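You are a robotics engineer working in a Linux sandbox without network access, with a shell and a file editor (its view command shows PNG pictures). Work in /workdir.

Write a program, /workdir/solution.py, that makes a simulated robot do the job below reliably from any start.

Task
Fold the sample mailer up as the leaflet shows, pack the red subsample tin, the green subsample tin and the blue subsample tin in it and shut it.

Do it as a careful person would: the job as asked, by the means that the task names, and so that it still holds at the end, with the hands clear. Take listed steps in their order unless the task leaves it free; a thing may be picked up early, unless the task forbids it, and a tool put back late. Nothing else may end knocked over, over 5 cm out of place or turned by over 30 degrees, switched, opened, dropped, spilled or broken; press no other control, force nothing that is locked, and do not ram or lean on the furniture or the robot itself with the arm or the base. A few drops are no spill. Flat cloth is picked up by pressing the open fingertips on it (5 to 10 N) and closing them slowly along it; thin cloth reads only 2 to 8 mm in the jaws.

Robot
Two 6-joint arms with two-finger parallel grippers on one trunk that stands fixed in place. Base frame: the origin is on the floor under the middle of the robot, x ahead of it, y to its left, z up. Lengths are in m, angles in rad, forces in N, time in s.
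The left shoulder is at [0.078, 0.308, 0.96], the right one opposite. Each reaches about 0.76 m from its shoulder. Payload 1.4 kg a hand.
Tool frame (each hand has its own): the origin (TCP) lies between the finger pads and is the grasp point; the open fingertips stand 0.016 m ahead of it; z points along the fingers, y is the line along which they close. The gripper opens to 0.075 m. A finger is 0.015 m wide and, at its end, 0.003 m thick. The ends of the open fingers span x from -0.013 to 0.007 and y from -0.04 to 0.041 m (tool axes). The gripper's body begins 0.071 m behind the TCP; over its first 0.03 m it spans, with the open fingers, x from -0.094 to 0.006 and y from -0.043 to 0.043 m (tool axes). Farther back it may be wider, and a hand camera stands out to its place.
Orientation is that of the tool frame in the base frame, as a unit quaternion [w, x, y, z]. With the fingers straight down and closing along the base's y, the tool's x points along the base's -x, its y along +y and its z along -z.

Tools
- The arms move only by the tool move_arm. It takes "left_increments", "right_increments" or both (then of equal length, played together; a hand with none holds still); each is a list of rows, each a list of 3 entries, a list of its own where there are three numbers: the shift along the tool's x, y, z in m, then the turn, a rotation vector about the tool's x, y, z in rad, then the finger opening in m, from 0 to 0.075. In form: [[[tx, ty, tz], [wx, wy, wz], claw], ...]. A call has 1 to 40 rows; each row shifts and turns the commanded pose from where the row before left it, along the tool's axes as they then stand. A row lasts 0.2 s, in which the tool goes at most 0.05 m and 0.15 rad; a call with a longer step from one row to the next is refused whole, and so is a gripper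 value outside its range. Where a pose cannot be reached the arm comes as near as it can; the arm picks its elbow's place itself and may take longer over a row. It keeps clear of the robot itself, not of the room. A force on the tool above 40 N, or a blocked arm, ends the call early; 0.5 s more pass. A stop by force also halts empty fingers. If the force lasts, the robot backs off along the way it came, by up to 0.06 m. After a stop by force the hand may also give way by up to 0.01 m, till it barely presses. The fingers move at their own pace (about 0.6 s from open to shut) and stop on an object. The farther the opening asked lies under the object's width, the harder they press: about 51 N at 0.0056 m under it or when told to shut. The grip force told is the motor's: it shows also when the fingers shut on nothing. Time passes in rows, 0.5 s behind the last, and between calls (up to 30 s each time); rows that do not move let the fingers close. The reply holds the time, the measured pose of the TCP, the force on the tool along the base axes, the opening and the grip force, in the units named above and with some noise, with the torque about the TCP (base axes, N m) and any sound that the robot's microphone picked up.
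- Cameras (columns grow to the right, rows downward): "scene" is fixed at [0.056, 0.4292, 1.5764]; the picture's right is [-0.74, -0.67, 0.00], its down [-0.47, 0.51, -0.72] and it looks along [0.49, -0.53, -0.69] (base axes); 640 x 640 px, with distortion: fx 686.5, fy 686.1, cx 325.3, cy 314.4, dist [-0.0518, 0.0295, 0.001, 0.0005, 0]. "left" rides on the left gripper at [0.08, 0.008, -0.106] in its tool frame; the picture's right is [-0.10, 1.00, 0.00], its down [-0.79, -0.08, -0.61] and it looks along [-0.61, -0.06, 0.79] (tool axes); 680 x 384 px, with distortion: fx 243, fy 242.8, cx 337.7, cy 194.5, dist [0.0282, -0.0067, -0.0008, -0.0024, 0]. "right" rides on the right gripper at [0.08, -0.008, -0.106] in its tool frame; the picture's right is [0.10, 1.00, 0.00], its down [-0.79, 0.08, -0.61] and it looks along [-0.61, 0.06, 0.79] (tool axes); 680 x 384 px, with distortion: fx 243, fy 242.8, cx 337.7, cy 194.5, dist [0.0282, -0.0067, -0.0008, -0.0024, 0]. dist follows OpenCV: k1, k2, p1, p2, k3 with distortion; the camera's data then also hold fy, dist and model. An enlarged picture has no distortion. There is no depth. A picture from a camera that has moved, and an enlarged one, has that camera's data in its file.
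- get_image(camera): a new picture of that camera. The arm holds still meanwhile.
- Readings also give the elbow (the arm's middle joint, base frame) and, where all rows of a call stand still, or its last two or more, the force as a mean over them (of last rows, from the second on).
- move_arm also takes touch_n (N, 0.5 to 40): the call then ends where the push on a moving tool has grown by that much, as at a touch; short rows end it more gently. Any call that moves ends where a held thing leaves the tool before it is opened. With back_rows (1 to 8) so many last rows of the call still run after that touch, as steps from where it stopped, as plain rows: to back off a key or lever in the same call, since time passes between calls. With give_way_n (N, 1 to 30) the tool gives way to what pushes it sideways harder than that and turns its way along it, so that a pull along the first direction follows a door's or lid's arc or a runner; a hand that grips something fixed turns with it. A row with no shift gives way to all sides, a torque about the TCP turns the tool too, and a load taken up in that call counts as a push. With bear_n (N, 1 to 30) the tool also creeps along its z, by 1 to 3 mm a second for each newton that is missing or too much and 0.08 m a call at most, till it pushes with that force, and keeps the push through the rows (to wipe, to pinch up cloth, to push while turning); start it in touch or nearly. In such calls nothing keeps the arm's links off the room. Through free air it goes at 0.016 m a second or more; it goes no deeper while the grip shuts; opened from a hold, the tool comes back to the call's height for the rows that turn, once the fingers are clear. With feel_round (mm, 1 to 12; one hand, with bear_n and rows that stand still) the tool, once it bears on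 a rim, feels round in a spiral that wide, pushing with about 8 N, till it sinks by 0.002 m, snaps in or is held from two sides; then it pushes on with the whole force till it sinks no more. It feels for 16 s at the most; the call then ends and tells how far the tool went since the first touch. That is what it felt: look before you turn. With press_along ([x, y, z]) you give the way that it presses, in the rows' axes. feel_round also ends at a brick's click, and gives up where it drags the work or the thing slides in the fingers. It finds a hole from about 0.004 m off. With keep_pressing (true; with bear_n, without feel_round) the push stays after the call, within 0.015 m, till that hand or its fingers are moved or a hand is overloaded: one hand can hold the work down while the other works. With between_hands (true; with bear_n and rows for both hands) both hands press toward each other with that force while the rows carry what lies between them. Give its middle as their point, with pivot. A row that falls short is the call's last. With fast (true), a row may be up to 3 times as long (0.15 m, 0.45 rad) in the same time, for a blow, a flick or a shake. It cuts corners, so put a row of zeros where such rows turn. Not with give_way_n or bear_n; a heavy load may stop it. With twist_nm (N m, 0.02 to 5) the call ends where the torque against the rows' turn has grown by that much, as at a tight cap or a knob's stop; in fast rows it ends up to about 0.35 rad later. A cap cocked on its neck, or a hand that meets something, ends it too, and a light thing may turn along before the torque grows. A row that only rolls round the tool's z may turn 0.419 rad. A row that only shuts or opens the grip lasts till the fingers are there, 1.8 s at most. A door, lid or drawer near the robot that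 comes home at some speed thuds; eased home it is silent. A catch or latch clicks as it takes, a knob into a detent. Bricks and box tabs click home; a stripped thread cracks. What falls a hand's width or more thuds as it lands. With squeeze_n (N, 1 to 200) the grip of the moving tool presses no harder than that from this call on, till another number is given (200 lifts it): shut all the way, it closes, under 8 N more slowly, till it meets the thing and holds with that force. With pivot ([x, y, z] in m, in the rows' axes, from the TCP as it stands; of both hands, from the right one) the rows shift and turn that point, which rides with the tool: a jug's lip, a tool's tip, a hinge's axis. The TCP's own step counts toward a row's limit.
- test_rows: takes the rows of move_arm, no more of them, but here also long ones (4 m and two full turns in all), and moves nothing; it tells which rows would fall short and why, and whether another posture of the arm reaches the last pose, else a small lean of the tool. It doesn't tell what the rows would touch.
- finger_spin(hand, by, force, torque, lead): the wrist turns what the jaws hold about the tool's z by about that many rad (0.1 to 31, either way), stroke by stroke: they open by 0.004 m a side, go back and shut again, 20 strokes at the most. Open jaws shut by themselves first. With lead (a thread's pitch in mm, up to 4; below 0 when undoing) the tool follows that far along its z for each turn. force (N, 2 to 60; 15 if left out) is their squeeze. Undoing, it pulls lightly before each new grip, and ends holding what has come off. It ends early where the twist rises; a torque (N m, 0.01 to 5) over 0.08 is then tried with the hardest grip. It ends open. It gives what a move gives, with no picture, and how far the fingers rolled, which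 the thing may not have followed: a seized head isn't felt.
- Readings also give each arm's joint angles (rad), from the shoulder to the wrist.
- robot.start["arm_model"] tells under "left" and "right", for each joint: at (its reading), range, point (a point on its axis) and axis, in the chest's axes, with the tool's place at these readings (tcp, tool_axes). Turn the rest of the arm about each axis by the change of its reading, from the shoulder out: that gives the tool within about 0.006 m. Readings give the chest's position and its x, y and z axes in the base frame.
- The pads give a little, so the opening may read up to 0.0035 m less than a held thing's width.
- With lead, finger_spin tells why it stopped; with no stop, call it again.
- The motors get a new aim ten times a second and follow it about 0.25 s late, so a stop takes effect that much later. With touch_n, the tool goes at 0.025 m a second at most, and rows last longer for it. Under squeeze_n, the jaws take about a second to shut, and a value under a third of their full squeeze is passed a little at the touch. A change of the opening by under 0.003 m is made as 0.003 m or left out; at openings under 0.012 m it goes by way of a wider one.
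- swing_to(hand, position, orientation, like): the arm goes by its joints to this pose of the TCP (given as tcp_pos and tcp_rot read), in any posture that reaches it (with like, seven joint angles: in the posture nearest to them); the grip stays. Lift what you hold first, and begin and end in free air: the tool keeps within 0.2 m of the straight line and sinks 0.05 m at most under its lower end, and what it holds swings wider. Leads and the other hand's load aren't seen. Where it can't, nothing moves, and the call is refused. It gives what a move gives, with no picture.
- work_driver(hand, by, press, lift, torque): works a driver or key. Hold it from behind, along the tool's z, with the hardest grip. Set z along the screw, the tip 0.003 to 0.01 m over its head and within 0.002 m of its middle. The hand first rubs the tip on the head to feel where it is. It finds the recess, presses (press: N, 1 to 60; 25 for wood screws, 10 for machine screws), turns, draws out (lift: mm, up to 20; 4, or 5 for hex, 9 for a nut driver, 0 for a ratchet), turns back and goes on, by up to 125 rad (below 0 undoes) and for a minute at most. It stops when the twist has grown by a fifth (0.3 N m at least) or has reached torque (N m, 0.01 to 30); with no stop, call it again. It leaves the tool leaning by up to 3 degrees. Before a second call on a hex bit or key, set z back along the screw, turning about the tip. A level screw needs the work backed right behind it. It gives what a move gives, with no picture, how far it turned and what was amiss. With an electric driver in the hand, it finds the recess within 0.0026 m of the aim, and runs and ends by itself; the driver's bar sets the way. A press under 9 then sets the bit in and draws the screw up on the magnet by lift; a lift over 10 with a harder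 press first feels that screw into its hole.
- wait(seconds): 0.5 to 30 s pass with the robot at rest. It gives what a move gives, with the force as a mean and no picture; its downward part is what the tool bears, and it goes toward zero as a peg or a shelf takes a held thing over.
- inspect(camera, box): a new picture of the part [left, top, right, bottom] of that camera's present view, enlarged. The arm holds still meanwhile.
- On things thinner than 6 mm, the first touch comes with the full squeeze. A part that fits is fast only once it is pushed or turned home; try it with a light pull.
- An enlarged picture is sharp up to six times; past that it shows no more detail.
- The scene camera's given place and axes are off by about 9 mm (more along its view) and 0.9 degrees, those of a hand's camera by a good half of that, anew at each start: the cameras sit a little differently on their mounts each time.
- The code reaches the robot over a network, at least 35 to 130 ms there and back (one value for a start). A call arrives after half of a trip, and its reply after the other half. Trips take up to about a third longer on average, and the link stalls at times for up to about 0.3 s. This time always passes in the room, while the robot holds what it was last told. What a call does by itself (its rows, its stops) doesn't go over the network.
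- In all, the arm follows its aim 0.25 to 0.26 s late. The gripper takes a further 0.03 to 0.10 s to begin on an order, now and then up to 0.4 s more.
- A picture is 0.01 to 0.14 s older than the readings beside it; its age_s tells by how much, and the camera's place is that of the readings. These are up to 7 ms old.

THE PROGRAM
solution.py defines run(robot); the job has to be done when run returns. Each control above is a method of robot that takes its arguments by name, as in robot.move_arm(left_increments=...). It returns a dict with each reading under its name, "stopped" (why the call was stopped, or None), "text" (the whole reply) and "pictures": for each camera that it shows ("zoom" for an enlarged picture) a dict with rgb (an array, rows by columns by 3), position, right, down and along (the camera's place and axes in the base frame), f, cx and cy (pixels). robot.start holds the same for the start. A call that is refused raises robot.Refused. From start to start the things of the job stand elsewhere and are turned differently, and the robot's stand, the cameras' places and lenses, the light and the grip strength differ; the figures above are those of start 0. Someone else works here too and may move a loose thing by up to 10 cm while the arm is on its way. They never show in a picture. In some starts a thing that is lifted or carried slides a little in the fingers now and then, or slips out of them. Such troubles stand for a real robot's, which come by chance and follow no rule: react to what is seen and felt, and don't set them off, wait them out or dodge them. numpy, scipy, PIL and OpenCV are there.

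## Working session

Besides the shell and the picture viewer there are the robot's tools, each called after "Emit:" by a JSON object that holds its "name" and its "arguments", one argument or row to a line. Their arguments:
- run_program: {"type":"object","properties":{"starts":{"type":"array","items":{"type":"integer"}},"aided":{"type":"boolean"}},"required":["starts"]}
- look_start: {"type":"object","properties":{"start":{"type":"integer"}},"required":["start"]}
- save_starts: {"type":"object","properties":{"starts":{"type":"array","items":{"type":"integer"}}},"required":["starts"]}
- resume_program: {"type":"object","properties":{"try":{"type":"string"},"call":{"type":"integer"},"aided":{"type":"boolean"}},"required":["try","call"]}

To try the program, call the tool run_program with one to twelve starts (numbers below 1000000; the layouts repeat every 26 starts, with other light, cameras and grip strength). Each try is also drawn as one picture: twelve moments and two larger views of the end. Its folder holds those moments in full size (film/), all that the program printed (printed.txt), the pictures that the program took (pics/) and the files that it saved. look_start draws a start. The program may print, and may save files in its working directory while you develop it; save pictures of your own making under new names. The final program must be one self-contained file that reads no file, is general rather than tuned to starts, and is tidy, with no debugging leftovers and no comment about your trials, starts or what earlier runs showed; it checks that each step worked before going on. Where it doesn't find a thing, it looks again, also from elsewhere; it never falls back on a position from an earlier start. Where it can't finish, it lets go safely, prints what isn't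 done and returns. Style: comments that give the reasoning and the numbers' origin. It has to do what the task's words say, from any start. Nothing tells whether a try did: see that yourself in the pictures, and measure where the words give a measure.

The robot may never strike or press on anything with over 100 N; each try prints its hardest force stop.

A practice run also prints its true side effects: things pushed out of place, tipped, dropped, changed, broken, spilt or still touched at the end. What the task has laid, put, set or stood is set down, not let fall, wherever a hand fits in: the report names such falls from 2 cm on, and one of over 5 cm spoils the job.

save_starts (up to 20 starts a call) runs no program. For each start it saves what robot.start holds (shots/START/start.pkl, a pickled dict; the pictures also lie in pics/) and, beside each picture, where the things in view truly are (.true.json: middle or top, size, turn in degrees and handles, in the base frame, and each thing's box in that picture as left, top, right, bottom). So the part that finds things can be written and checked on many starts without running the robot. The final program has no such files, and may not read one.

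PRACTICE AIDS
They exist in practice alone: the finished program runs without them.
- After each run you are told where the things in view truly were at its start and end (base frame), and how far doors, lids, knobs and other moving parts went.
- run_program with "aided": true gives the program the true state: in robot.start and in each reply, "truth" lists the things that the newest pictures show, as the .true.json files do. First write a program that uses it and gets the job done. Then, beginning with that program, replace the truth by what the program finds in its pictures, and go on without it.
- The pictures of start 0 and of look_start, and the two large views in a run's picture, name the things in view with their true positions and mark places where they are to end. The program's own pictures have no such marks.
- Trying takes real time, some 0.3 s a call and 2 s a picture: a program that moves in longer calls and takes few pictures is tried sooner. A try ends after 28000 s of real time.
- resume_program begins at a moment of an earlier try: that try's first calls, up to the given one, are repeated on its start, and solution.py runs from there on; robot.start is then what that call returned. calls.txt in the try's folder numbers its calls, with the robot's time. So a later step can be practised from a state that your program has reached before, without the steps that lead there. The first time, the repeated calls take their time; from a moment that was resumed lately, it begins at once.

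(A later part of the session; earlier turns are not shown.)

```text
truly, at the end (base frame, m): sample mailer middle [0.408, -0.031, 0.741], turned -97.0 degrees; subsample tin middle [0.41, -0.034, 0.752], turned -112.0 degrees; sample mailer inside top [0.412, -0.032, 0.743], turned -97.0 degrees; subsample tin middle [0.413, 0.015, 0.752], turned 75.0 degrees; subsample tin middle [0.398, -0.075, 0.752], turned -60.0 degrees; sample mailer right wall top middle [0.397, -0.121, 0.799], turned to 92.1 degrees (shut 90.0, open 0.0); sample mailer left wall top middle [0.419, 0.058, 0.799], turned to 92.0 degrees (shut 90.0, open 0.0); sample mailer right outer wall middle [0.397, -0.124, 0.771], turned to 89.5 degrees (shut 90.0, open 0.0); sample mailer left front ear middle [0.389, 0.062, 0.769], turned to 89.4 degrees (shut 90.0, open 0.0); sample mailer right front ear middle [0.368, -0.117, 0.769], turned to 89.4 degrees (shut 90.0, open 0.0); sample mailer right inner wall middle [0.398, -0.117, 0.771], turned to 87.2 degrees (shut 90.0, open 0.0); sample mailer right lid wing middle [0.4, -0.112, 0.776], turned to 93.3 degrees (shut 90.0, open 0.0); sample mailer left outer wall middle [0.419, 0.062, 0.771], turned to 89.5 degrees (shut 90.0, open 0.0); sample mailer left inner wall middle [0.418, 0.055, 0.771], turned to 87.3 degrees (shut 90.0, open 0.0); sample mailer left lid wing middle [0.418, 0.048, 0.776], turned to 94.6 degrees (shut 90.0, open 0.0); sample mailer lid middle [0.408, -0.031, 0.797], turned to 91.5 degrees (shut 90.0, open 0.0)
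truly, parts that move: sample mailer left inner wall turns from 90 (shut) to 0 (open) degrees: -0 at the start, -0 to 119.6 on the way, 87.3 at the end; sample mailer left wall top turns from 90 (shut) to 0 (open) degrees: -0 at the start, -0.6 to 94.9 on the way, 92 at the end; sample mailer left back ear turns from 90 (shut) to 0 (open) degrees: 0 at the start, -72.5 to 142.1 on the way, 89.5 at the end; sample mailer left outer wall turns from 90 (shut) to 0 (open) degrees: -0 at the start, -0.2 to 90.5 on the way, 89.5 at the end; sample mailer tuck flap turns from 90 (shut) to 0 (open) degrees: -0 at the start, -0 to 120.3 on the way, 88 at the end; sample mailer left lid wing turns from 90 (shut) to 0 (open) degrees: 0 at the start, 0 to 161 on the way, 94.6 at the end; sample mailer left front ear turns from 90 (shut) to 0 (open) degrees: -0 at the start, -0 to 139.2 on the way, 89.4 at the end; sample mailer lid turns from 90 (shut) to 0 (open) degrees: -0 at the start, -44.2 to 91.5 on the way, 91.5 at the end
The mailer is folded, packed and shut.

start 411: the program ran to its end; ended at 1318 s after 741 calls; force stops 0; side effects: none; picture: runs/153_start411/film.png
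truly, at the start (base frame, m): sample mailer middle [0.449, -0.048, 0.741], turned -97.0 degrees; subsample tin middle [0.63, 0.125, 0.749], turned -172.0 degrees; sample mailer inside top [0.453, -0.048, 0.743], turned -97.0 degrees; subsample tin middle [0.398, 0.201, 0.749], turned 90.0 degrees; subsample tin middle [0.349, -0.309, 0.749], turned 167.0 degrees; sample mailer left front ear middle [0.384, 0.073, 0.741], turned to -0.0 degrees (shut 90.0, open 0.0); sample mailer right front ear middle [0.357, -0.15, 0.741], turned to -0.0 degrees (shut 90.0, open 0.0); sample mailer left wall top middle [0.467, 0.106, 0.741], turned to -0.0 degrees (shut 90.0, open 0.0); sample mailer left outer wall middle [0.463, 0.074, 0.741], turned to -0.0 degrees (shut 90.0, open 0.0); sample mailer left inner wall middle [0.471, 0.137, 0.741], turned to -0.0 degrees (shut 90.0, open 0.0); sample mailer front wall middle [0.369, -0.038, 0.741], turned to 0.0 degrees (shut 90.0, open 0.0); sample mailer right outer wall middle [0.434, -0.169, 0.741], turned to -0.0 degrees (shut 90.0, open 0.0); sample mailer right wall top middle [0.43, -0.202, 0.741], turned to -0.0 degrees (shut 90.0, open 0.0); sample mailer right inner wall middle [0.427, -0.233, 0.741], turned to -0.0 degrees (shut 90.0, open 0.0); sample mailer left back ear middle [0.541, 0.055, 0.741], turned to 0.0 degrees (shut 90.0, open 0.0); sample mailer right back ear middle [0.514, -0.169, 0.741], turned to 0.0 degrees (shut 90.0, open 0.0)
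truly, at the end (base frame, m): sample mailer middle [0.423, -0.026, 0.741], turned -96.0 degrees; subsample tin middle [0.423, -0.03, 0.752], turned 110.0 degrees; sample mailer inside top [0.427, -0.027, 0.743], turned -96.0 degrees; subsample tin middle [0.424, 0.022, 0.752], turned 15.0 degrees; subsample tin middle [0.414, -0.078, 0.752], turned -107.0 degrees; sample mailer right wall top middle [0.413, -0.116, 0.799], turned to 93.8 degrees (shut 90.0, open 0.0); sample mailer left wall top middle [0.432, 0.063, 0.799], turned to 93.8 degrees (shut 90.0, open 0.0); sample mailer left front ear middle [0.403, 0.066, 0.769], turned to 89.4 degrees (shut 90.0, open 0.0); sample mailer right outer wall middle [0.413, -0.119, 0.771], turned to 89.5 degrees (shut 90.0, open 0.0); sample mailer right front ear middle [0.384, -0.113, 0.769], turned to 89.4 degrees (shut 90.0, open 0.0); sample mailer left outer wall middle [0.433, 0.067, 0.771], turned to 89.5 degrees (shut 90.0, open 0.0); sample mailer right inner wall middle [0.413, -0.112, 0.771], turned to 85.5 degrees (shut 90.0, open 0.0); sample mailer right lid wing middle [0.415, -0.107, 0.776], turned to 93.7 degrees (shut 90.0, open 0.0); sample mailer left inner wall middle [0.432, 0.06, 0.771], turned to 85.5 degrees (shut 90.0, open 0.0); sample mailer left lid wing middle [0.432, 0.054, 0.776], turned to 93.9 degrees (shut 90.0, open 0.0); sample mailer lid middle [0.423, -0.026, 0.797], turned to 91.5 degrees (shut 90.0, open 0.0)
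truly, parts that move: sample mailer left front ear turns from 90 (shut) to 0 (open) degrees: -0 at the start, -0 to 135.1 on the way, 89.4 at the end; sample mailer right front ear turns from 90 (shut) to 0 (open) degrees: -0 at the start, -0 to 138.6 on the way, 89.4 at the end; sample mailer left wall top turns from 90 (shut) to 0 (open) degrees: -0 at the start, -0.6 to 95 on the way, 93.8 at the end; sample mailer left outer wall turns from 90 (shut) to 0 (open) degrees: -0 at the start, -0.1 to 90.5 on the way, 89.5 at the end; sample mailer left inner wall turns from 90 (shut) to 0 (open) degrees: -0 at the start, -0 to 110.9 on the way, 85.5 at the end; sample mailer front wall turns from 90 (shut) to 0 (open) degrees: 0 at the start, 0 to 102.9 on the way, 89.3 at the end; sample mailer right outer wall turns from 90 (shut) to 0 (open) degrees: -0 at the start, -0.1 to 90.5 on the way, 89.5 at the end; sample mailer right wall top turns from 90 (shut) to 0 (open) degrees: -0 at the start, -1 to 95 on the way, 93.8 at the end
The mailer is folded, packed and shut.
```

View /workdir/runs/153_start409/film.png

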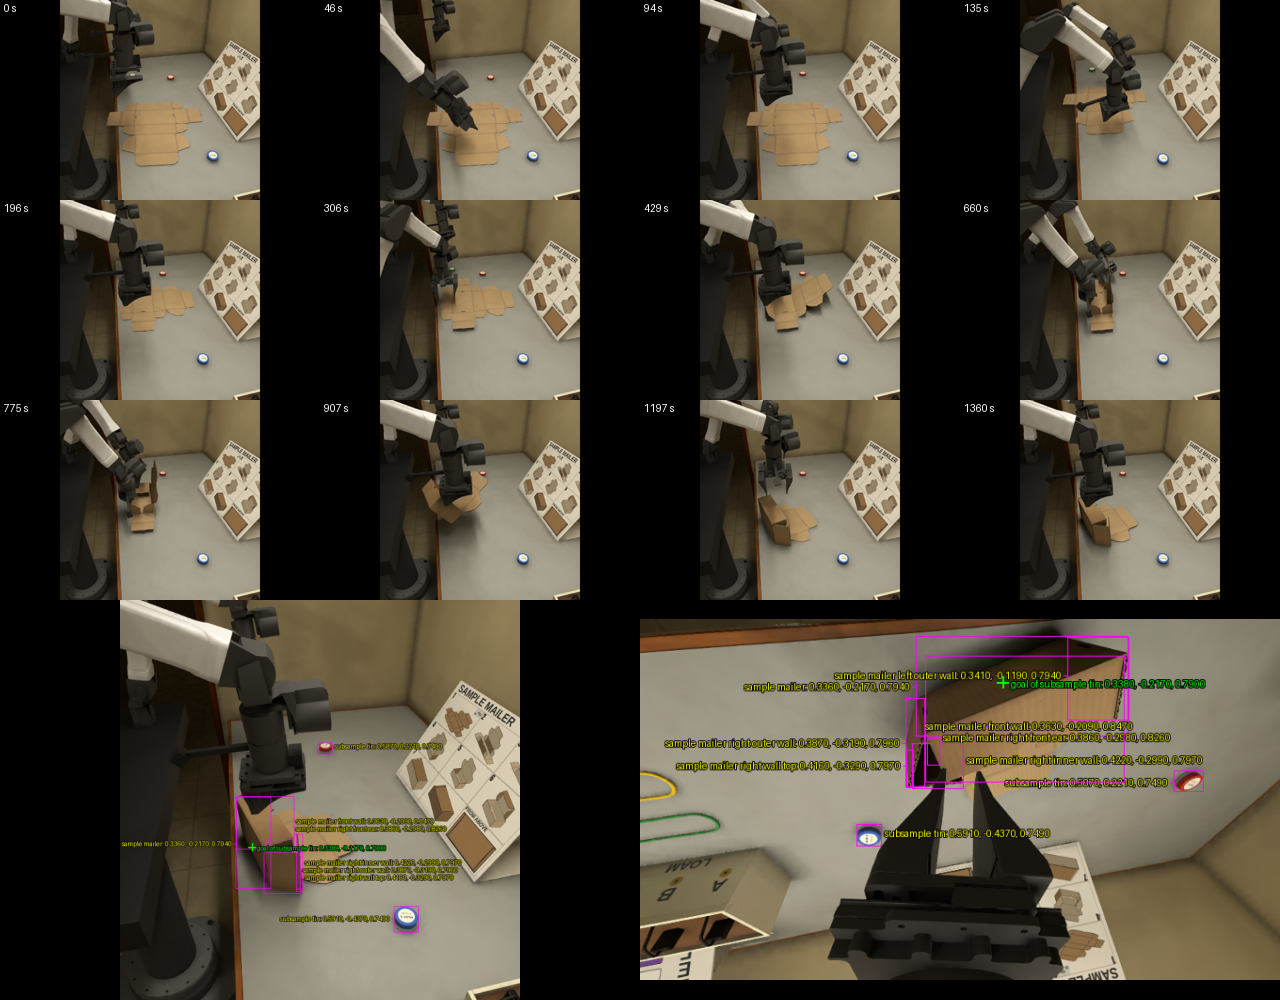

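```bash
cd /workdir && cp solution.py old/final_153.py && ls runs/153_start409 | head; cat runs/153_start409/printed.txt; grep -n "" runs/153_start409/calls.txt | sed -n 330,480p | cut -c1-170
```

```text
calls.txt
film
film.png
pics
printed.txt
solution.py
Could not roll the right inner wall down till it clicks yet: stopped in row 1 (left hand): the force on the tool passed its limit at 40 N (the readings are from after the stop); the commanded pose is now the measured one.
Stopped: the mailer is not seen. Not done: roll the right inner wall down till it clicks; open the lid wide; press the left wall's top flat; press the right wall's top flat; pack the red tin; pack the green tin; pack the blue tin; crease the right wing; fold the right wing in; crease the left wing; fold the left wing in; fold the tuck flap; crease the lid; put the tuck flap inside the front wall; press the lid shut.
330:330 568.4 s move_arm
331:331 569.4 s move_arm
332:332 570.4 s move_arm
333:333 577.0 s wait
334:334 579.8 s move_arm
335:335 584.8 s move_arm
336:336 584.9 s inspect
337:337 585.0 s inspect
338:338 591.3 s move_arm
339:339 593.1 s move_arm
340:340 594.3 s move_arm
341:341 595.3 s move_arm
342:342 596.3 s move_arm
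343:343 597.3 s move_arm
344:344 598.3 s move_arm
345:345 599.3 s move_arm
346:346 600.3 s move_arm
347:347 601.2 s move_arm
348:348 607.8 s wait
349:349 610.8 s move_arm
350:350 614.5 s move_arm
351:351 614.5 s inspect
352:352 614.7 s inspect
353:353 618.8 s move_arm
354:354 619.8 s move_arm
355:355 622.1 s move_arm
356:356 626.2 s move_arm
357:357 626.3 s inspect
358:358 626.4 s inspect
359:359 634.2 s move_arm
360:360 635.6 s move_arm
361:361 636.4 s move_arm
362:362 637.2 s move_arm
363:363 638.0 s move_arm
364:364 638.8 s move_arm
365:365 640.1 s move_arm
366:366 640.9 s move_arm
367:367 641.7 s move_arm
368:368 642.5 s move_arm
369:369 644.3 s move_arm
370:370 645.3 s move_arm
371:371 648.7 s move_arm
372:372 648.8 s inspect
373:373 648.9 s inspect
374:374 654.1 s move_arm
375:375 656.0 s move_arm
376:376 657.6 s move_arm
377:377 658.8 s move_arm
378:378 660.2 s move_arm
379:379 661.2 s move_arm
380:380 662.2 s move_arm
381:381 663.0 s move_arm
382:382 669.5 s wait
383:383 672.4 s move_arm
384:384 675.0 s move_arm
385:385 675.0 s inspect
386:386 675.2 s inspect
387:387 681.4 s move_arm
388:388 683.4 s move_arm
389:389 684.8 s move_arm
390:390 686.0 s move_arm
391:391 687.0 s move_arm
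392:392 687.8 s move_arm
393:393 694.4 s wait
394:394 697.2 s move_arm
395:395 701.4 s move_arm
396:396 701.5 s inspect
397:397 701.6 s inspect
398:398 706.9 s move_arm
399:399 708.7 s move_arm
400:400 709.9 s move_arm
401:401 710.9 s move_arm
402:402 711.9 s move_arm
403:403 712.9 s move_arm
404:404 713.9 s move_arm
405:405 714.9 s move_arm
406:406 715.9 s move_arm
407:407 722.4 s wait
408:408 725.4 s move_arm
409:409 729.1 s move_arm
410:410 729.1 s inspect
411:411 729.3 s inspect
412:412 733.7 s move_arm
413:413 735.1 s move_arm
414:414 736.7 s move_arm
415:415 738.1 s move_arm
416:416 739.3 s move_arm
417:417 740.3 s move_arm
418:418 741.3 s move_arm
419:419 742.7 s move_arm
420:420 744.1 s move_arm
421:421 745.5 s move_arm
422:422 746.9 s move_arm
423:423 747.9 s move_arm
424:424 751.5 s wait
425:425 754.3 s move_arm
426:426 756.9 s move_arm
427:427 757.0 s inspect
428:428 757.1 s inspect
429:429 763.4 s move_arm
430:430 765.0 s move_arm
431:431 766.6 s move_arm
432:432 768.0 s move_arm
433:433 769.0 s move_arm
434:434 769.8 s move_arm
435:435 770.8 s move_arm
436:436 771.6 s move_arm
437:437 772.6 s move_arm
438:438 773.4 s move_arm
439:439 774.9 s move_arm
440:440 775.7 s move_arm
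441:441 776.5 s move_arm
442:442 777.3 s move_arm
443:443 778.1 s move_arm
444:444 779.0 s move_arm
445:445 779.8 s move_arm
446:446 780.5 s move_arm
447:447 780.6 s inspect
448:448 780.8 s inspect
449:449 787.1 s move_arm
450:450 788.6 s move_arm
451:451 789.7 s move_arm
452:452 790.5 s move_arm
453:453 792.5 s move_arm
454:454 795.0 s move_arm
455:455 796.7 s move_arm
456:456 798.5 s move_arm
457:457 801.5 s move_arm
458:458 803.7 s move_arm
459:459 803.8 s inspect
460:460 803.9 s inspect
461:461 813.7 s move_arm
462:462 814.7 s move_arm
463:463 817.1 s move_arm
464:464 820.6 s move_arm
465:465 820.7 s inspect
466:466 820.8 s inspect
467:467 827.9 s move_arm
468:468 829.3 s move_arm
469:469 830.1 s move_arm
470:470 830.9 s move_arm
471:471 832.3 s move_arm
472:472 834.1 s move_arm
473:473 836.5 s move_arm
474:474 836.6 s inspect
475:475 836.7 s inspect
476:476 840.5 s move_arm
477:477 841.9 s move_arm
478:478 843.5 s move_arm
479:479 845.0 s move_arm
480:480 846.2 s move_arm
```

```bash
cd /workdir && cat src/f_job.py
```

```text
# ---------------------------------------------------------------- the job

TRIES = 10                  # so often a step is tried: a tin may slip out time and again
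SLOTS = (-48, 0, 48)        # where the tins stand along the box (mm); beyond 55 a wing would land on them
# Spins and leans, away from the box, at which a hand that touches a tin's lid clears the table by 13 mm.
DRAGS = [(0, 38, 0), (0, 38, -25), (0, 20, -38), (0, 50, -20),
         (45, 38, -25), (-45, 38, -25), (90, 38, 0), (90, 30, -30)]


def in_work_room(home, point):
    """Whether a tin at this point would be in the way of the flat blank or of a hand working low beside it."""
    u, v, _ = home.flat("base", point)
    return abs(u) < 175 and v < 295 or abs(u) < 205 and v < 230 or abs(u) < 335 and v < 125


class Job(Folder):
    def __init__(self, robot):
        super().__init__(robot)
        self.flat_home = None   # where the blank is to lie
        self.tins = {}          # colour: where it stands
        self.batches = []       # calibration pictures
        self.tuned = False
        self.random = np.random.default_rng(0)      # for the poses from which they are taken
        self.table = None       # what else stands on the table
        self.tries = Counter()  # how often each step has been tried

    # -- finding things

    def viewpoints(self):
        """Take the hands to the places from which they see the table, one at each turn: their
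        stations, then high over their sides, then leaning forward, and last looking into the box."""
        self.stand_back(*HANDS)
        yield
        for aim in (lambda side: Aim([0.36, -0.3 * side, TABLE + 0.2], DOWN, 0.075),
                    lambda side: Aim([0.41, -0.3 * side, TABLE + 0.2], rot("y", -25) @ DOWN, 0.075),
                    lambda side: Aim(self.home.at(side * 170, -10, 160), self.home.hand(side * 90, side * 10), 0.075)):
            self.rig.travel({hand: aim(arm.side) for hand, arm in self.arms.items()}, hold=1)
            yield

    def survey(self):
        """Find the blank, calibrate the arms roughly against it, and choose where to fold it."""
        sights = [self.see(hand) for hand in HANDS]
        for _ in self.viewpoints():
            sights += [self.see(hand) for hand in HANDS]
            self.learn_colours(sights)
            self.mailer = find_flat(map(self.evidence, sights), self.home, 0.3, 180)
            if self.mailer:
                break
        else:
            raise Trouble("the flat mailer is not seen")
        self.calibrate(4)
        for sight in sights:
            sight.update()
        sights += self.batches[-1]["sights"]
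        self.find_tins()
        self.table = TableMap(map(self.evidence, sights), self.mailer, self.tins.values())
        self.edge = front_edge(map(self.evidence, sights))
        # The arms work best on a mailer 0.42 m out, but its base has to lie on the table.
        self.home = Mailer([max(0.42, self.edge + 0.058), -0.03, TABLE], -96 if self.edge < 0.36 else -92)
        self.flat_home = self.room_for_blank()

    def room_for_blank(self):
        """Where the blank is to lie while it is flat: at home, or else nearer and aside, so that
        its tuck flap keeps 12 mm off the leaflet, under whose foot it would catch."""
        def workable(pose):
            # Past -0.06 the base would overhang. Around 0 a finger that closes
            # on the front wall would catch the table's edge instead.
            margin = pose.at(35, -109.3, 0)[0] - self.edge
            return -0.06 < margin < -0.008 or margin > 0.022

        def room(pose):
            return sum(all(self.table.bare(pose.at(u, v, 0), radius) for u, v in ((-62, 250), (0, 250), (62, 250)))
                       for radius in (0.01, 0.014, 0.018, 0.022))

        poses = [Mailer(self.home.centre - [nearer, 0, 0], self.home.yaw)
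                 for nearer in (0, -0.01, 0.01, 0.02, 0.03, 0.04)]
        poses += [Mailer(self.home.centre - [nearer, aside, 0], -91)
                  for aside in (0.06, -0.06) for nearer in (0.04, 0.047)]
        return max(filter(workable, poses), key=room)

    def calibrate(self, count):
        """Calibrate both arms from pictures of the flat blank, so many for each hand."""
        blank, batch = self.mailer, dict(centre=self.mailer.centre, yaw=self.mailer.yaw, sights=[])

        def take(hand):
            sight = self.see(hand)
            rough = find_flat([self.evidence(sight)], blank, 0.1, 15) or blank
            seen = measure_against_blank(sight, self.grey[hand], blank, rough)
            batch["sights"] += [sight] * (seen is not None)
            return seen

        def from_stations():
            # A picture is older than its readings, so the hands come to rest first.
            self.rig.travel({hand: self.station(hand) for hand in HANDS}, hold=4)
            return [take(hand) for hand in HANDS]

        before = from_stations()
        for hand, arm in self.arms.items():
            taken = [sight.q for past in self.batches for sight in past["sights"] if sight.arm is arm]
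            self.rig.travel({OTHER[hand]: Aim([0.32, 0.36 * arm.side, 0.92], DOWN, 0.0)})
            for aim in calibration_aims(arm, blank.at(*MIDDLE), count, taken, self.random):
                self.rig.travel({hand: aim}, hold=4)
                take(hand)
        moved = [np.linalg.norm(a - b) for a, b in zip(before, from_stations()) if a is not None and b is not None]
        if min(moved, default=1) > 0.005 or any(sum(sight.arm is arm for sight in batch["sights"]) < count
                                                for arm in self.arms.values()):
            raise Trouble("the blank did not lie still to be measured")
        self.batches.append(batch)
        calibrate(self.arms, self.batches)
        for batch in self.batches:      # a sound picture misses by 2 of its spreads at most
            batch["sights"] = [sight for sight in batch["sights"] if sight.miss < 5]
        calibrate(self.arms, self.batches)
        self.mailer = Mailer(batch["centre"], batch["yaw"])
        self.learn_colours(batch["sights"])

    def learn_colours(self, sights):
        self.grey = {hand: table_tint([sight.view for sight in sights if sight.arm.hand == hand]) for hand in HANDS}

    def tune(self):
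        self.calibrate(6)
        self.tuned = True
        self.find_tins()

    def tin_at(self, colour, hand, guess):
        """Where an enlarged picture shows a tin near the guess, and how surely. A whole ring scores 0.8
        and more. A part of one, which a loop of cord may be too, counts as much where the tin was expected."""
        point, plain = tin_near(self.evidence(self.see(hand, round_tin(guess))), colour, guess)
        return plain + 0.18 * (colour in self.tins and np.linalg.norm(point - self.tins[colour]) < 0.03), point

    def find_tins(self, colours=COLOURS):
        """Try every patch of a tin's colour, those seen from nearest first."""
        best = {colour: (0, None) for colour in colours}
        for _ in self.viewpoints():
            seen = {hand: self.evidence(self.see(hand)) for hand in HANDS}
            for colour in colours:
                guesses = [(hand, guess) for hand in HANDS for guess in tin_guesses(seen[hand], colour)[:3]]
                for hand, guess in sorted(guesses, key=lambda pair: np.linalg.norm(seen[pair[0]].view.place - pair[1])):
                    if best[colour][0] < 0.8:
                        found = self.tin_at(colour, hand, guess + CARD * UP * self.in_box(guess))
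                        best[colour] = max(best[colour], found, key=lambda each: each[0])
            if min(sure for sure, _ in best.values()) >= 0.8:
                break
        for colour, (sure, point) in best.items():
            if sure < 0.62:
                raise Trouble(f"the {colour} tin is not seen")
            self.tins[colour] = point

    def find_mailer(self):
        for _ in self.viewpoints():
            with suppress(Trouble):
                return self.look(stay=HANDS)
        raise Trouble("the mailer is not seen")

    def look_round(self):
        self.look()
        self.find_tins()

    # -- setting out

    def way_home(self):
        """The poses through which the blank is slid. A long turn is made near the table's edge, off the leaflet."""
        if abs(wrap(self.flat_home.yaw - self.mailer.yaw)) < 25:
            return [self.flat_home]
        middle = np.r_[self.edge + 0.15, self.flat_home.at(*MIDDLE)[1:]]
        ends = [Mailer(middle - rot("z", yaw) @ MIDDLE / 1000, yaw) for yaw in (self.mailer.yaw, self.flat_home.yaw)]
        return ends[int(np.linalg.norm(self.mailer.at(*MIDDLE) - middle) < 0.03):] + [self.flat_home]

    def at_home(self, leeway=1):
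        u, v, _ = self.flat_home.flat("base", self.mailer.centre)
        return max(abs(u) / 15, abs(v) / 7, abs(wrap(self.mailer.yaw - self.flat_home.yaw)) / 2.5) < leeway

    def slide_home(self):
        for _ in range(4):
            if not self.at_home():
                self.slide(self.way_home()[0])

    def in_the_way(self, point):
        poses = [self.mailer] + self.way_home()
        swept = np.concatenate([a.toward(b, share).corners() for a, b in zip(poses, poses[1:])
                                for share in np.linspace(0, 1, 12)])
        hull = cv2.convexHull((swept[:, :2] * 1000).astype(np.float32))
        return in_work_room(self.home, point) or cv2.pointPolygonTest(hull, tuple(point[:2] * 1000), True) > -36

    # -- tins

    def hand_for(self, point):
        return "left" if point[1] > self.home.centre[1] else "right"

    def tin_grip(self, hand, point, least=6):
        """The aim that grips a tin, leaning toward the shoulder no more than the reach asks for, and that lean."""
        arm = self.arms[hand]
        for lean in range(least, 47, 4):    # at more than 46 degrees the camera would meet the table
            axes = arm.leaning_back(point, lean)
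            grip = Aim(np.r_[point[:2], TABLE + 0.01] + 0.003 * axes[:, 2], axes, 0.072)
            if arm.reaches([grip.shifted(0.04 * UP), grip], elbow=0.8):
                return grip, lean
        return None, 90

    def drag_tin(self, colour, hand, touch, way, way_in, way_out):
        """Press the shut fingertips on a tin's lid and slide it along."""
        self.stand_back(OTHER[hand])
        self.rig.travel({hand: way_in[0]})
        self.rig.move({hand: [*way_in[1:], touch.shifted(0.006 * UP)]})
        self.rig.settle(hand)
        self.rig.move({hand: [touch, touch.but(push=-5 * UP)]}, step=0.005)
        self.rig.follow(hand, [touch.shifted(way).but(push=-5 * UP + 1.5 * unit(way))],
                        most=3, within=0.003, step=0.008)
        self.rig.move({hand: [touch.shifted(way), touch.shifted(way + 0.01 * UP), *way_out]})
        self.tins[colour] = self.tins[colour] + way
        self.look_round()

    def draw_in(self, colour, hand):
        """Fetch a tin that stands too far to be gripped. With its camera aside the hand can lean further."""
        arm, point = self.arms[hand], self.tins[colour]
        inward = (arm.foot - point) * [1, 1, 0]
        way = inward * (1 - 0.635 / np.linalg.norm(inward))
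        stretches = ((46, 0), (52, 0), (58, 0), (58, 0.006), (64, 0.006), (64, 0.012), (70, 0.014))
        for elbow, (lean, short) in [(0.75, each) for each in stretches] + [(0, stretches[-1])]:
            touch = Aim(point + short * unit(inward) + (TIN_TOP + 0.002) * UP,
                        arm.leaning_back(point, lean) @ rot("z", -arm.side * 90), 0)
            above = touch.shifted(0.025 * UP + 0.02 * unit(inward))
            if arm.reaches([above, touch], 0.045, elbow):
                clear = touch.shifted(0.05 * UP + way)
                return self.drag_tin(colour, hand, touch, way, [clear, above], [clear])
        raise Trouble(f"the {colour} tin stands out of reach")

    def draw_clear(self, colour, hand):
        """Fetch a tin that stands too close to the box to be gripped, by the way that leaves the hand most room."""
        mailer, arm, point = self.mailer, self.arms[hand], self.tins[colour]
        v, choices = mailer.flat("base", point)[1], []
        ends = [mailer.at(arm.side * 245, along, 0) for along in (np.clip(v, -20, 170), v, 70, 170, -20)]
        ends = [end for end in ends if self.room_for(colour, end)]
        for end, (spin, lean_u, lean_v) in itertools.product(ends, DRAGS):
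            touch = Aim(point + (TIN_TOP + 0.002) * UP, mailer.hand(arm.side * spin, arm.side * lean_u, lean_v), 0)
            path = [touch.shifted(end - point + 0.05 * UP), touch.shifted(0.02 * UP), touch, touch.shifted(end - point)]
            if arm.reaches(path, elbow=0.6):
                choices.append((min(clearance(mailer, [self.station(hand), *path]), 0.015), end, path))
        gap, end, path = max(choices, key=lambda choice: choice[0], default=(0, None, None))
        if gap < 0.004:
            raise Trouble(f"no hand gets at the {colour} tin beside the box")
        self.drag_tin(colour, hand, path[2], end - point, path[:2], path[:1])

    def seat_tin(self, colour, hand):
        """Slide a tin that is in the box, but not in a slot, to the nearest free one."""
        mailer, side, point = self.mailer, self.arms[hand].side, self.tins[colour]
        u, _, _ = mailer.flat("base", point)
        way = mailer.at(min(self.free_slots(colour), key=lambda slot: abs(slot - u)), 2, 2.8) - point
        touch = Aim(point + (TIN_TOP + 0.001) * UP, mailer.hand(side * 90, side * 12), 0)
        outside = touch.but(tip=mailer.at(side * 190, -25, 95))
        self.drag_tin(colour, hand, touch, way, [outside, touch.shifted(0.06 * UP), touch.shifted(0.02 * UP)],
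                      [touch.shifted(way + 0.06 * UP), outside])

    def pick_tin(self, colour, least_lean=6):
        """Grip a tin. It may have been moved, so the hand looks again from just above it.

        Returns the hand, the aim at which it truly has the tin, and its lean.
        """
        point = self.tins[colour]
        hand = self.hand_for(point)
        arm, (grip, lean) = self.arms[hand], self.tin_grip(hand, point, least_lean)
        if grip is None:
            raise Trouble(f"the {colour} tin stands out of reach")
        self.stand_back(OTHER[hand])
        self.rig.travel({hand: grip.shifted(0.04 * UP)})
        self.rig.settle(hand)
        sure, seen = self.tin_at(colour, hand, point)
        if sure < 0.8 or np.linalg.norm(seen - point) > 0.015:
            raise Trouble(f"the {colour} tin is not where it was")
        self.tins[colour], grip = seen, grip.shifted(seen - point)
        self.rig.move({hand: [grip.shifted(0.025 * UP), grip.shifted(0.008 * UP)]}, step=0.015)
        self.rig.settle(hand)
        self.rig.move({hand: grip}, step=0.004)
        self.rig.settle(hand)
        self.rig.jaws(hand, 0.046, 1)
        self.rig.jaws(hand, 0, 4, squeeze_n=30)
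        if not 0.036 < arm.width < 0.045:
            raise Trouble(f"the {colour} tin is not in the fingers")
        miss = (arm.tip - grip.tip) @ grip.axes * [1, 0, 1]     # across the jaws the tin has centred itself
        return hand, grip.but(opening=0).shifted(grip.axes @ miss), lean

    def carry(self, hand, path, **options):
        """Take a held tin along a path. After a stop it goes on, unless the tin has slipped out."""
        arm = self.arms[hand]
        for _ in range(4):
            try:
                stop = self.rig.move({hand: path}, **options)
            except Trouble as trouble:
                stop = trouble
            if arm.width < 0.036:
                raise Trouble("a tin slipped out of the fingers")
            if not stop:
                return
            path = path[int(np.argmin([np.linalg.norm(aim.tip - arm.tip) for aim in path])):]
        raise Trouble("a tin cannot be carried on")

    def room_for(self, colour, spot):
        """Whether a spot is bare table, with room for the fingers between a tin there and the others."""
        return (spot[0] > self.edge + 0.04 and self.table.bare(spot, 0.045)
                and all(np.linalg.norm(spot - tin) > 0.085 for other, tin in self.tins.items() if other != colour))

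    def spare_spot(self, colour):
        """The nearest bare spot of the table that is out of the way and in easy reach."""
        point = self.tins[colour]
        hand = self.hand_for(point)
        spots = [np.array([x, y, TABLE]) for x in np.arange(self.edge + 0.06, 0.66, 0.02)
                 for y in np.arange(-0.52, 0.37, 0.02)]
        for spot in sorted(spots, key=lambda spot: np.linalg.norm(spot - point)):
            if (self.hand_for(spot) == hand and np.linalg.norm((spot - self.arms[hand].foot)[:2]) < 0.56
                    and not any(self.in_the_way(spot + [dx, dy, 0]) for dx in (-0.01, 0.01) for dy in (-0.01, 0.01))
                    and self.room_for(colour, spot)):
                return spot
        raise Trouble(f"there is no room to put the {colour} tin aside")

    def well_placed(self, colour):
        point = self.tins[colour]
        return not self.in_the_way(point) and self.tin_grip(self.hand_for(point), point)[1] <= 26

    def put_down(self, hand, down):
        self.carry(hand, [down.shifted(0.008 * UP), down], step=0.005)
        self.rig.jaws(hand, 0.06, 2, squeeze_n=200)
        self.rig.move({hand: down.but(opening=0.065).shifted(0.045 * UP)})

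    def put_aside(self, colour):
        hand = self.hand_for(self.tins[colour])
        if self.tin_grip(hand, self.tins[colour])[0] is None:
            return self.draw_in(colour, hand)
        spot = self.spare_spot(colour)
        hand, grip, lean = self.pick_tin(colour, self.tin_grip(self.hand_for(spot), spot)[1])
        down = Aim(grip.tip + spot - self.tins[colour], self.arms[hand].leaning_back(spot, lean), 0)
        self.carry(hand, [grip.shifted(0.028 * UP), down.shifted(0.028 * UP)])
        self.put_down(hand, down)
        self.tins[colour] = spot
        self.find_tins([colour])

    def in_box(self, point):
        u, v, _ = self.mailer.flat("base", point)
        return bool(self.latched) and abs(u) < 85 and abs(v) < 48

    def packed(self, colour):
        """Whether a tin stands in a slot, where the wings and the tuck flap pass it."""
        u, v, _ = self.mailer.flat("base", self.tins[colour])
        return self.in_box(self.tins[colour]) and min(abs(u - slot) for slot in SLOTS) < 7 and v > -14

    def free_slots(self, colour):
        """The slots that the other tins leave to this one, each shifted off a neighbour that crowds it."""
        others = [self.mailer.flat("base", point)[0] for other, point in self.tins.items()
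                  if other != colour and self.in_box(point)]

        def room(u):
            return min([abs(u - other) for other in others] + [SLOTS[-1]])

        return [max(range(slot - 3, slot + 4), key=lambda u: room(u) - 0.1 * abs(u - slot))
                for slot in SLOTS if room(slot) > 22]

    def pack(self, colour):
        """Do what brings a tin nearer to its place in the box."""
        self.let_go()
        point = self.tins[colour]
        hand = self.hand_for(point)
        grip, lean = self.tin_grip(hand, point)
        if np.linalg.norm(self.mailer.centre - self.home.centre) > 0.03 or abs(self.mailer.yaw - self.home.yaw) > 8:
            self.hold_wall(self.hand_for(self.mailer.centre))
            self.let_go()
            self.find_tins()
        elif self.in_box(point):
            self.seat_tin(colour, hand)
        elif grip and clearance(self.mailer, [self.station(hand), grip.shifted(0.04 * UP), grip]) < 0.012:
            self.draw_clear(colour, hand)
        elif lean > 26:     # leaning further, the hand would not get over the box's side
            self.put_aside(colour)
        else:
            self.set_in(colour)

    def set_in(self, colour):
        """Set a tin down in the box. Each hand fills its slots from the farthest, so no tin passes over another."""
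        hand, grip, lean = self.pick_tin(colour)
        arm = self.arms[hand]
        mailer, side = self.look(stay=[hand]), arm.side
        waiting = sum(not self.in_box(point) and self.hand_for(point) == hand for point in self.tins.values())
        slot = self.free_slots(colour)[::-side][:waiting][-1]
        axes, held = mailer.hand(side * 90, side * lean), (grip.tip - self.tins[colour]) @ grip.axes

        def over(u, v, z, opening=0.0):
            return Aim(mailer.at(u, v, z) + axes @ held, axes, opening)

        # Round the lid's wing before the hand turns, and low for as long as can be, lest the tin slip out.
        u, v, _ = mailer.flat("base", grip.tip)
        corners = [mailer.at(side * max(side * u, 235), v, 42), mailer.at(side * 235, -30, 42)]
        way = [grip.shifted(0.032 * UP), *(Aim(tip, arm.leaning_back(tip, lean), 0) for tip in corners),
               over(side * 195, -25, 48), over(side * 160, -20, 86), over(slot, -10, 80), over(slot, -4, 45),
               over(slot, 0, 27)]
        self.carry(hand, way)
        for z in (10, 3.5):
            self.rig.settle(hand)
            self.carry(hand, [over(slot, 0, z)], step=0.008)
        if arm.tip[2] > arm.aim.tip[2] + 0.011:
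            self.carry(hand, way[::-1])
            self.put_down(hand, grip)
            raise Trouble(f"the {colour} tin came down on something")
        self.rig.settle(hand)
        self.rig.jaws(hand, 0.047, 2, squeeze_n=200)
        self.rig.move({hand: [over(slot, 0, 30, 0.047), over(slot, -10, 74, 0.047), over(side * 190, -25, 95, 0.05)]})
        self.tins[colour] = mailer.at(slot, 0, 2.8)
        self.look_round()

    # -- the whole job

    def stages(self):
        """Per stage its steps: what is to be done, whether it is, and the move that does it."""
        def past(name, degrees):
            return lambda: self.mailer.angles[name] >= degrees

        def step(what, done, move, *arguments):
            return what, done, lambda: move(*arguments)

        def once(what, move, *arguments, done=lambda: True):
            return step(what, lambda: self.tries[what] and done(), move, *arguments)

        def tipped(hand):
            return lambda: self.mailer.rolled(hand) >= 7

        def ear_steps(hand, degrees=68):
            # Once the side wall stands, it keeps the ears in.
            return [step(f"fold the {hand} {wall} ear in",
                         lambda name=f"{hand} {wall} ear": past(name, degrees)() or past(f"{hand} outer", 38)(),
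                         self.fold_ear, hand, wall) for wall in ("back", "front")]

        def side_steps(hand):
            return ear_steps(hand, degrees=55) + [
                step(f"raise the {hand} side wall", past(f"{hand} outer", 38), self.raise_side, hand),
                step("stand the back wall up", lambda: self.latched or past("back", 81)(), self.poke_back, hand),
                step(f"roll the {hand} inner wall down till it clicks", lambda: hand in self.latched,
                     self.roll_side, hand)]

        def wing_steps(hand):
            return [step(f"crease the {hand} wing", past(f"{hand} wing", 40), self.crack_wing, hand),
                    step(f"fold the {hand} wing in", past(f"{hand} wing", 91), self.fold_wing, hand)]

        def back_wall_up():
            # With its ears folded it can no longer be overbent, so a first result under 84 degrees is bettered.
            return past("back", 90 - 6 * self.tries["raise the back wall"])()

        return [
            [step("find the mailer and the tins", lambda: self.edge is not None, self.survey)],
            [*(step(f"put the {colour} tin aside", lambda colour=colour: self.well_placed(colour),
                    self.put_aside, colour) for colour in COLOURS),
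             step("slide the blank within reach", self.at_home, self.slide_home),
             step("calibrate the arms", lambda: self.tuned, self.tune)],
            [step("slide the blank back", lambda: self.at_home(3), self.slide_home),
             *(step(f"crease the {hand} side flap", tipped(hand), self.pry_side, hand) for hand in HANDS)],
            [step("crease the front wall", past("front", 4), self.pry_front),
             step("crease the back wall", past("back", 20), self.crack_back),
             step("raise the front wall", lambda: past("front", 40)() or past("back", 60)(), self.raise_front),
             step("raise the back wall", back_wall_up, self.raise_back)],
            ear_steps("right"), ear_steps("left"), side_steps("left"), side_steps("right"),
            [step("open the lid wide", lambda: self.mailer.angles["lid"] < -10, self.bend_lid_back, "right"),
             *(once(f"press the {hand} wall's top flat", self.press_rim, hand) for hand in HANDS)],
            [step(f"pack the {colour} tin", lambda colour=colour: self.packed(colour), self.pack, colour)
             for colour in COLOURS],
            wing_steps("right"), wing_steps("left"),
            [step("fold the tuck flap", past("tuck", 40), self.crack_tuck, "left")],
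            # By itself the lid rests at 52 degrees at most: lower down, its hidden tuck flap is holding it.
            [step("crease the lid", past("lid", 26), self.crease_lid),
             step("put the tuck flap inside the front wall", past("lid", 58), self.tuck_in),
             once("press the lid shut", self.press_lid, done=past("lid", 87))]]

    def work_through(self, steps):
        """Do the first step that is not done, and look again, till all are done."""
        while True:
            what, _, move = next((step for step in steps if not step[1]()), (None,) * 3)
            if what is None:
                return
            if self.tries[what] == TRIES:
                raise Trouble(f"cannot {what}")
            if self.edge is not None and self.mailer.centre[0] < self.edge + 0.015:
                raise Trouble("the mailer has slid to the table's edge")
            self.tries[what] += 1
            self.attempt(what, move)

    def attempt(self, what, move):
        """Make a move. After a mishap let go, and find again whatever may have been shifted."""
        try:
            move()
        except (Trouble, self.robot.Refused) as trouble:
            print(f"Could not {what} yet: {trouble}.")
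            self.make_safe()
            if self.edge is not None:
                self.insist(self.find_mailer)
            if "tin" in what.split():
                self.insist(self.find_tins)

    def insist(self, search):
        """A search that fails, or whose hands are stopped on their way, is made up to three times."""
        for _ in range(2):
            with suppress(Trouble, self.robot.Refused):
                return search()
            self.back_off()
        return search()

    def make_safe(self):
        """Set down a tin that is still in the fingers, and take both hands off the work."""
        for hand, arm in self.arms.items():
            if arm.aim.opening == 0 and 0.036 < arm.width < 0.045:
                with suppress(Trouble, self.robot.Refused):
                    self.rig.move({hand: arm.aim.but(tip=[*arm.aim.tip[:2], TABLE + 0.012])}, step=0.01, touch_n=10)
        self.back_off()


def run(robot):
    job = Job(robot)
    stages = job.stages()
    for number, steps in enumerate(stages):
        try:
            job.work_through(steps)
        except (Trouble, robot.Refused) as trouble:
            job.make_safe()
            with suppress(Trouble, robot.Refused):
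                job.stand_back(*HANDS)
            undone = [what for what, done, _ in steps if not done()]
            undone += [what for later in stages[number + 1:] for what, _, _ in later]
            print(f"Stopped: {trouble}. Not done: {'; '.join(dict.fromkeys(undone))}.")
            return
    print("The mailer is folded, packed and shut.")
```

```bash
cd /workdir && sed -n 476,530p runs/153_start409/calls.txt | paste - - - ; ls runs/153_start409/pics | grep png | tail -130 | head -50 | paste - - - - -; ls runs/153_start409/film
```

```text
476 840.5 s move_arm	477 841.9 s move_arm	478 843.5 s move_arm
479 845.0 s move_arm	480 846.2 s move_arm	481 847.6 s move_arm
482 848.4 s move_arm	483 849.8 s move_arm	484 851.2 s move_arm
485 852.7 s move_arm	486 854.1 s move_arm	487 855.1 s move_arm
488 858.7 s wait	489 861.5 s move_arm	490 864.1 s move_arm
491 864.2 s inspect	492 864.3 s inspect	493 871.1 s move_arm
494 872.7 s move_arm	495 874.3 s move_arm	496 875.7 s move_arm
497 876.7 s move_arm	498 877.8 s move_arm	499 878.6 s move_arm
500 879.6 s move_arm	501 880.4 s move_arm	502 881.4 s move_arm
503 882.2 s move_arm	504 882.3 s inspect	505 882.4 s inspect
506 888.1 s move_arm	507 889.1 s move_arm	508 890.1 s move_arm
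509 890.9 s move_arm	510 891.6 s move_arm	511 892.5 s swing_to
512 893.2 s swing_to	513 894.3 s move_arm	514 895.3 s move_arm
515 896.7 s move_arm	516 898.1 s move_arm	517 899.7 s move_arm
518 901.3 s move_arm	519 907.2 s move_arm	520 907.3 s inspect
521 907.4 s inspect	522 910.3 s inspect	523 910.5 s inspect
524 942.2 s move_arm	525 942.4 s inspect	526 942.5 s inspect
527 944.6 s inspect	528 944.8 s inspect	529 976.5 s move_arm
530 976.6 s inspect		
102_zoom.png	110_zoom.png	111_zoom.png	119_zoom.png	120_zoom.png
128_zoom.png	129_zoom.png	136_zoom.png	137_zoom.png	144_zoom.png
145_zoom.png	148_left.png	149_right.png	152_left.png	155_left.png
157_left.png	159_left.png	162_left.png	164_left.png	168_right.png
170_right.png	172_right.png	175_right.png	177_right.png	179_right.png
181_left.png	183_right.png	184_left.png	185_right.png	186_zoom.png
187_zoom.png	188_zoom.png	189_zoom.png	190_zoom.png	200_zoom.png
201_zoom.png	211_zoom.png	212_zoom.png	226_zoom.png	227_zoom.png
272_zoom.png	273_zoom.png	292_zoom.png	293_zoom.png	300_zoom.png
301_zoom.png	325_zoom.png	326_zoom.png	341_zoom.png	342_zoom.png
00_0s.png
01_46s.png
02_94s.png
03_135s.png
04_196s.png
05_306s.png
06_429s.png
07_660s.png
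08_775s.png
09_907s.png
10_1197s.png
11_1360s.png
```

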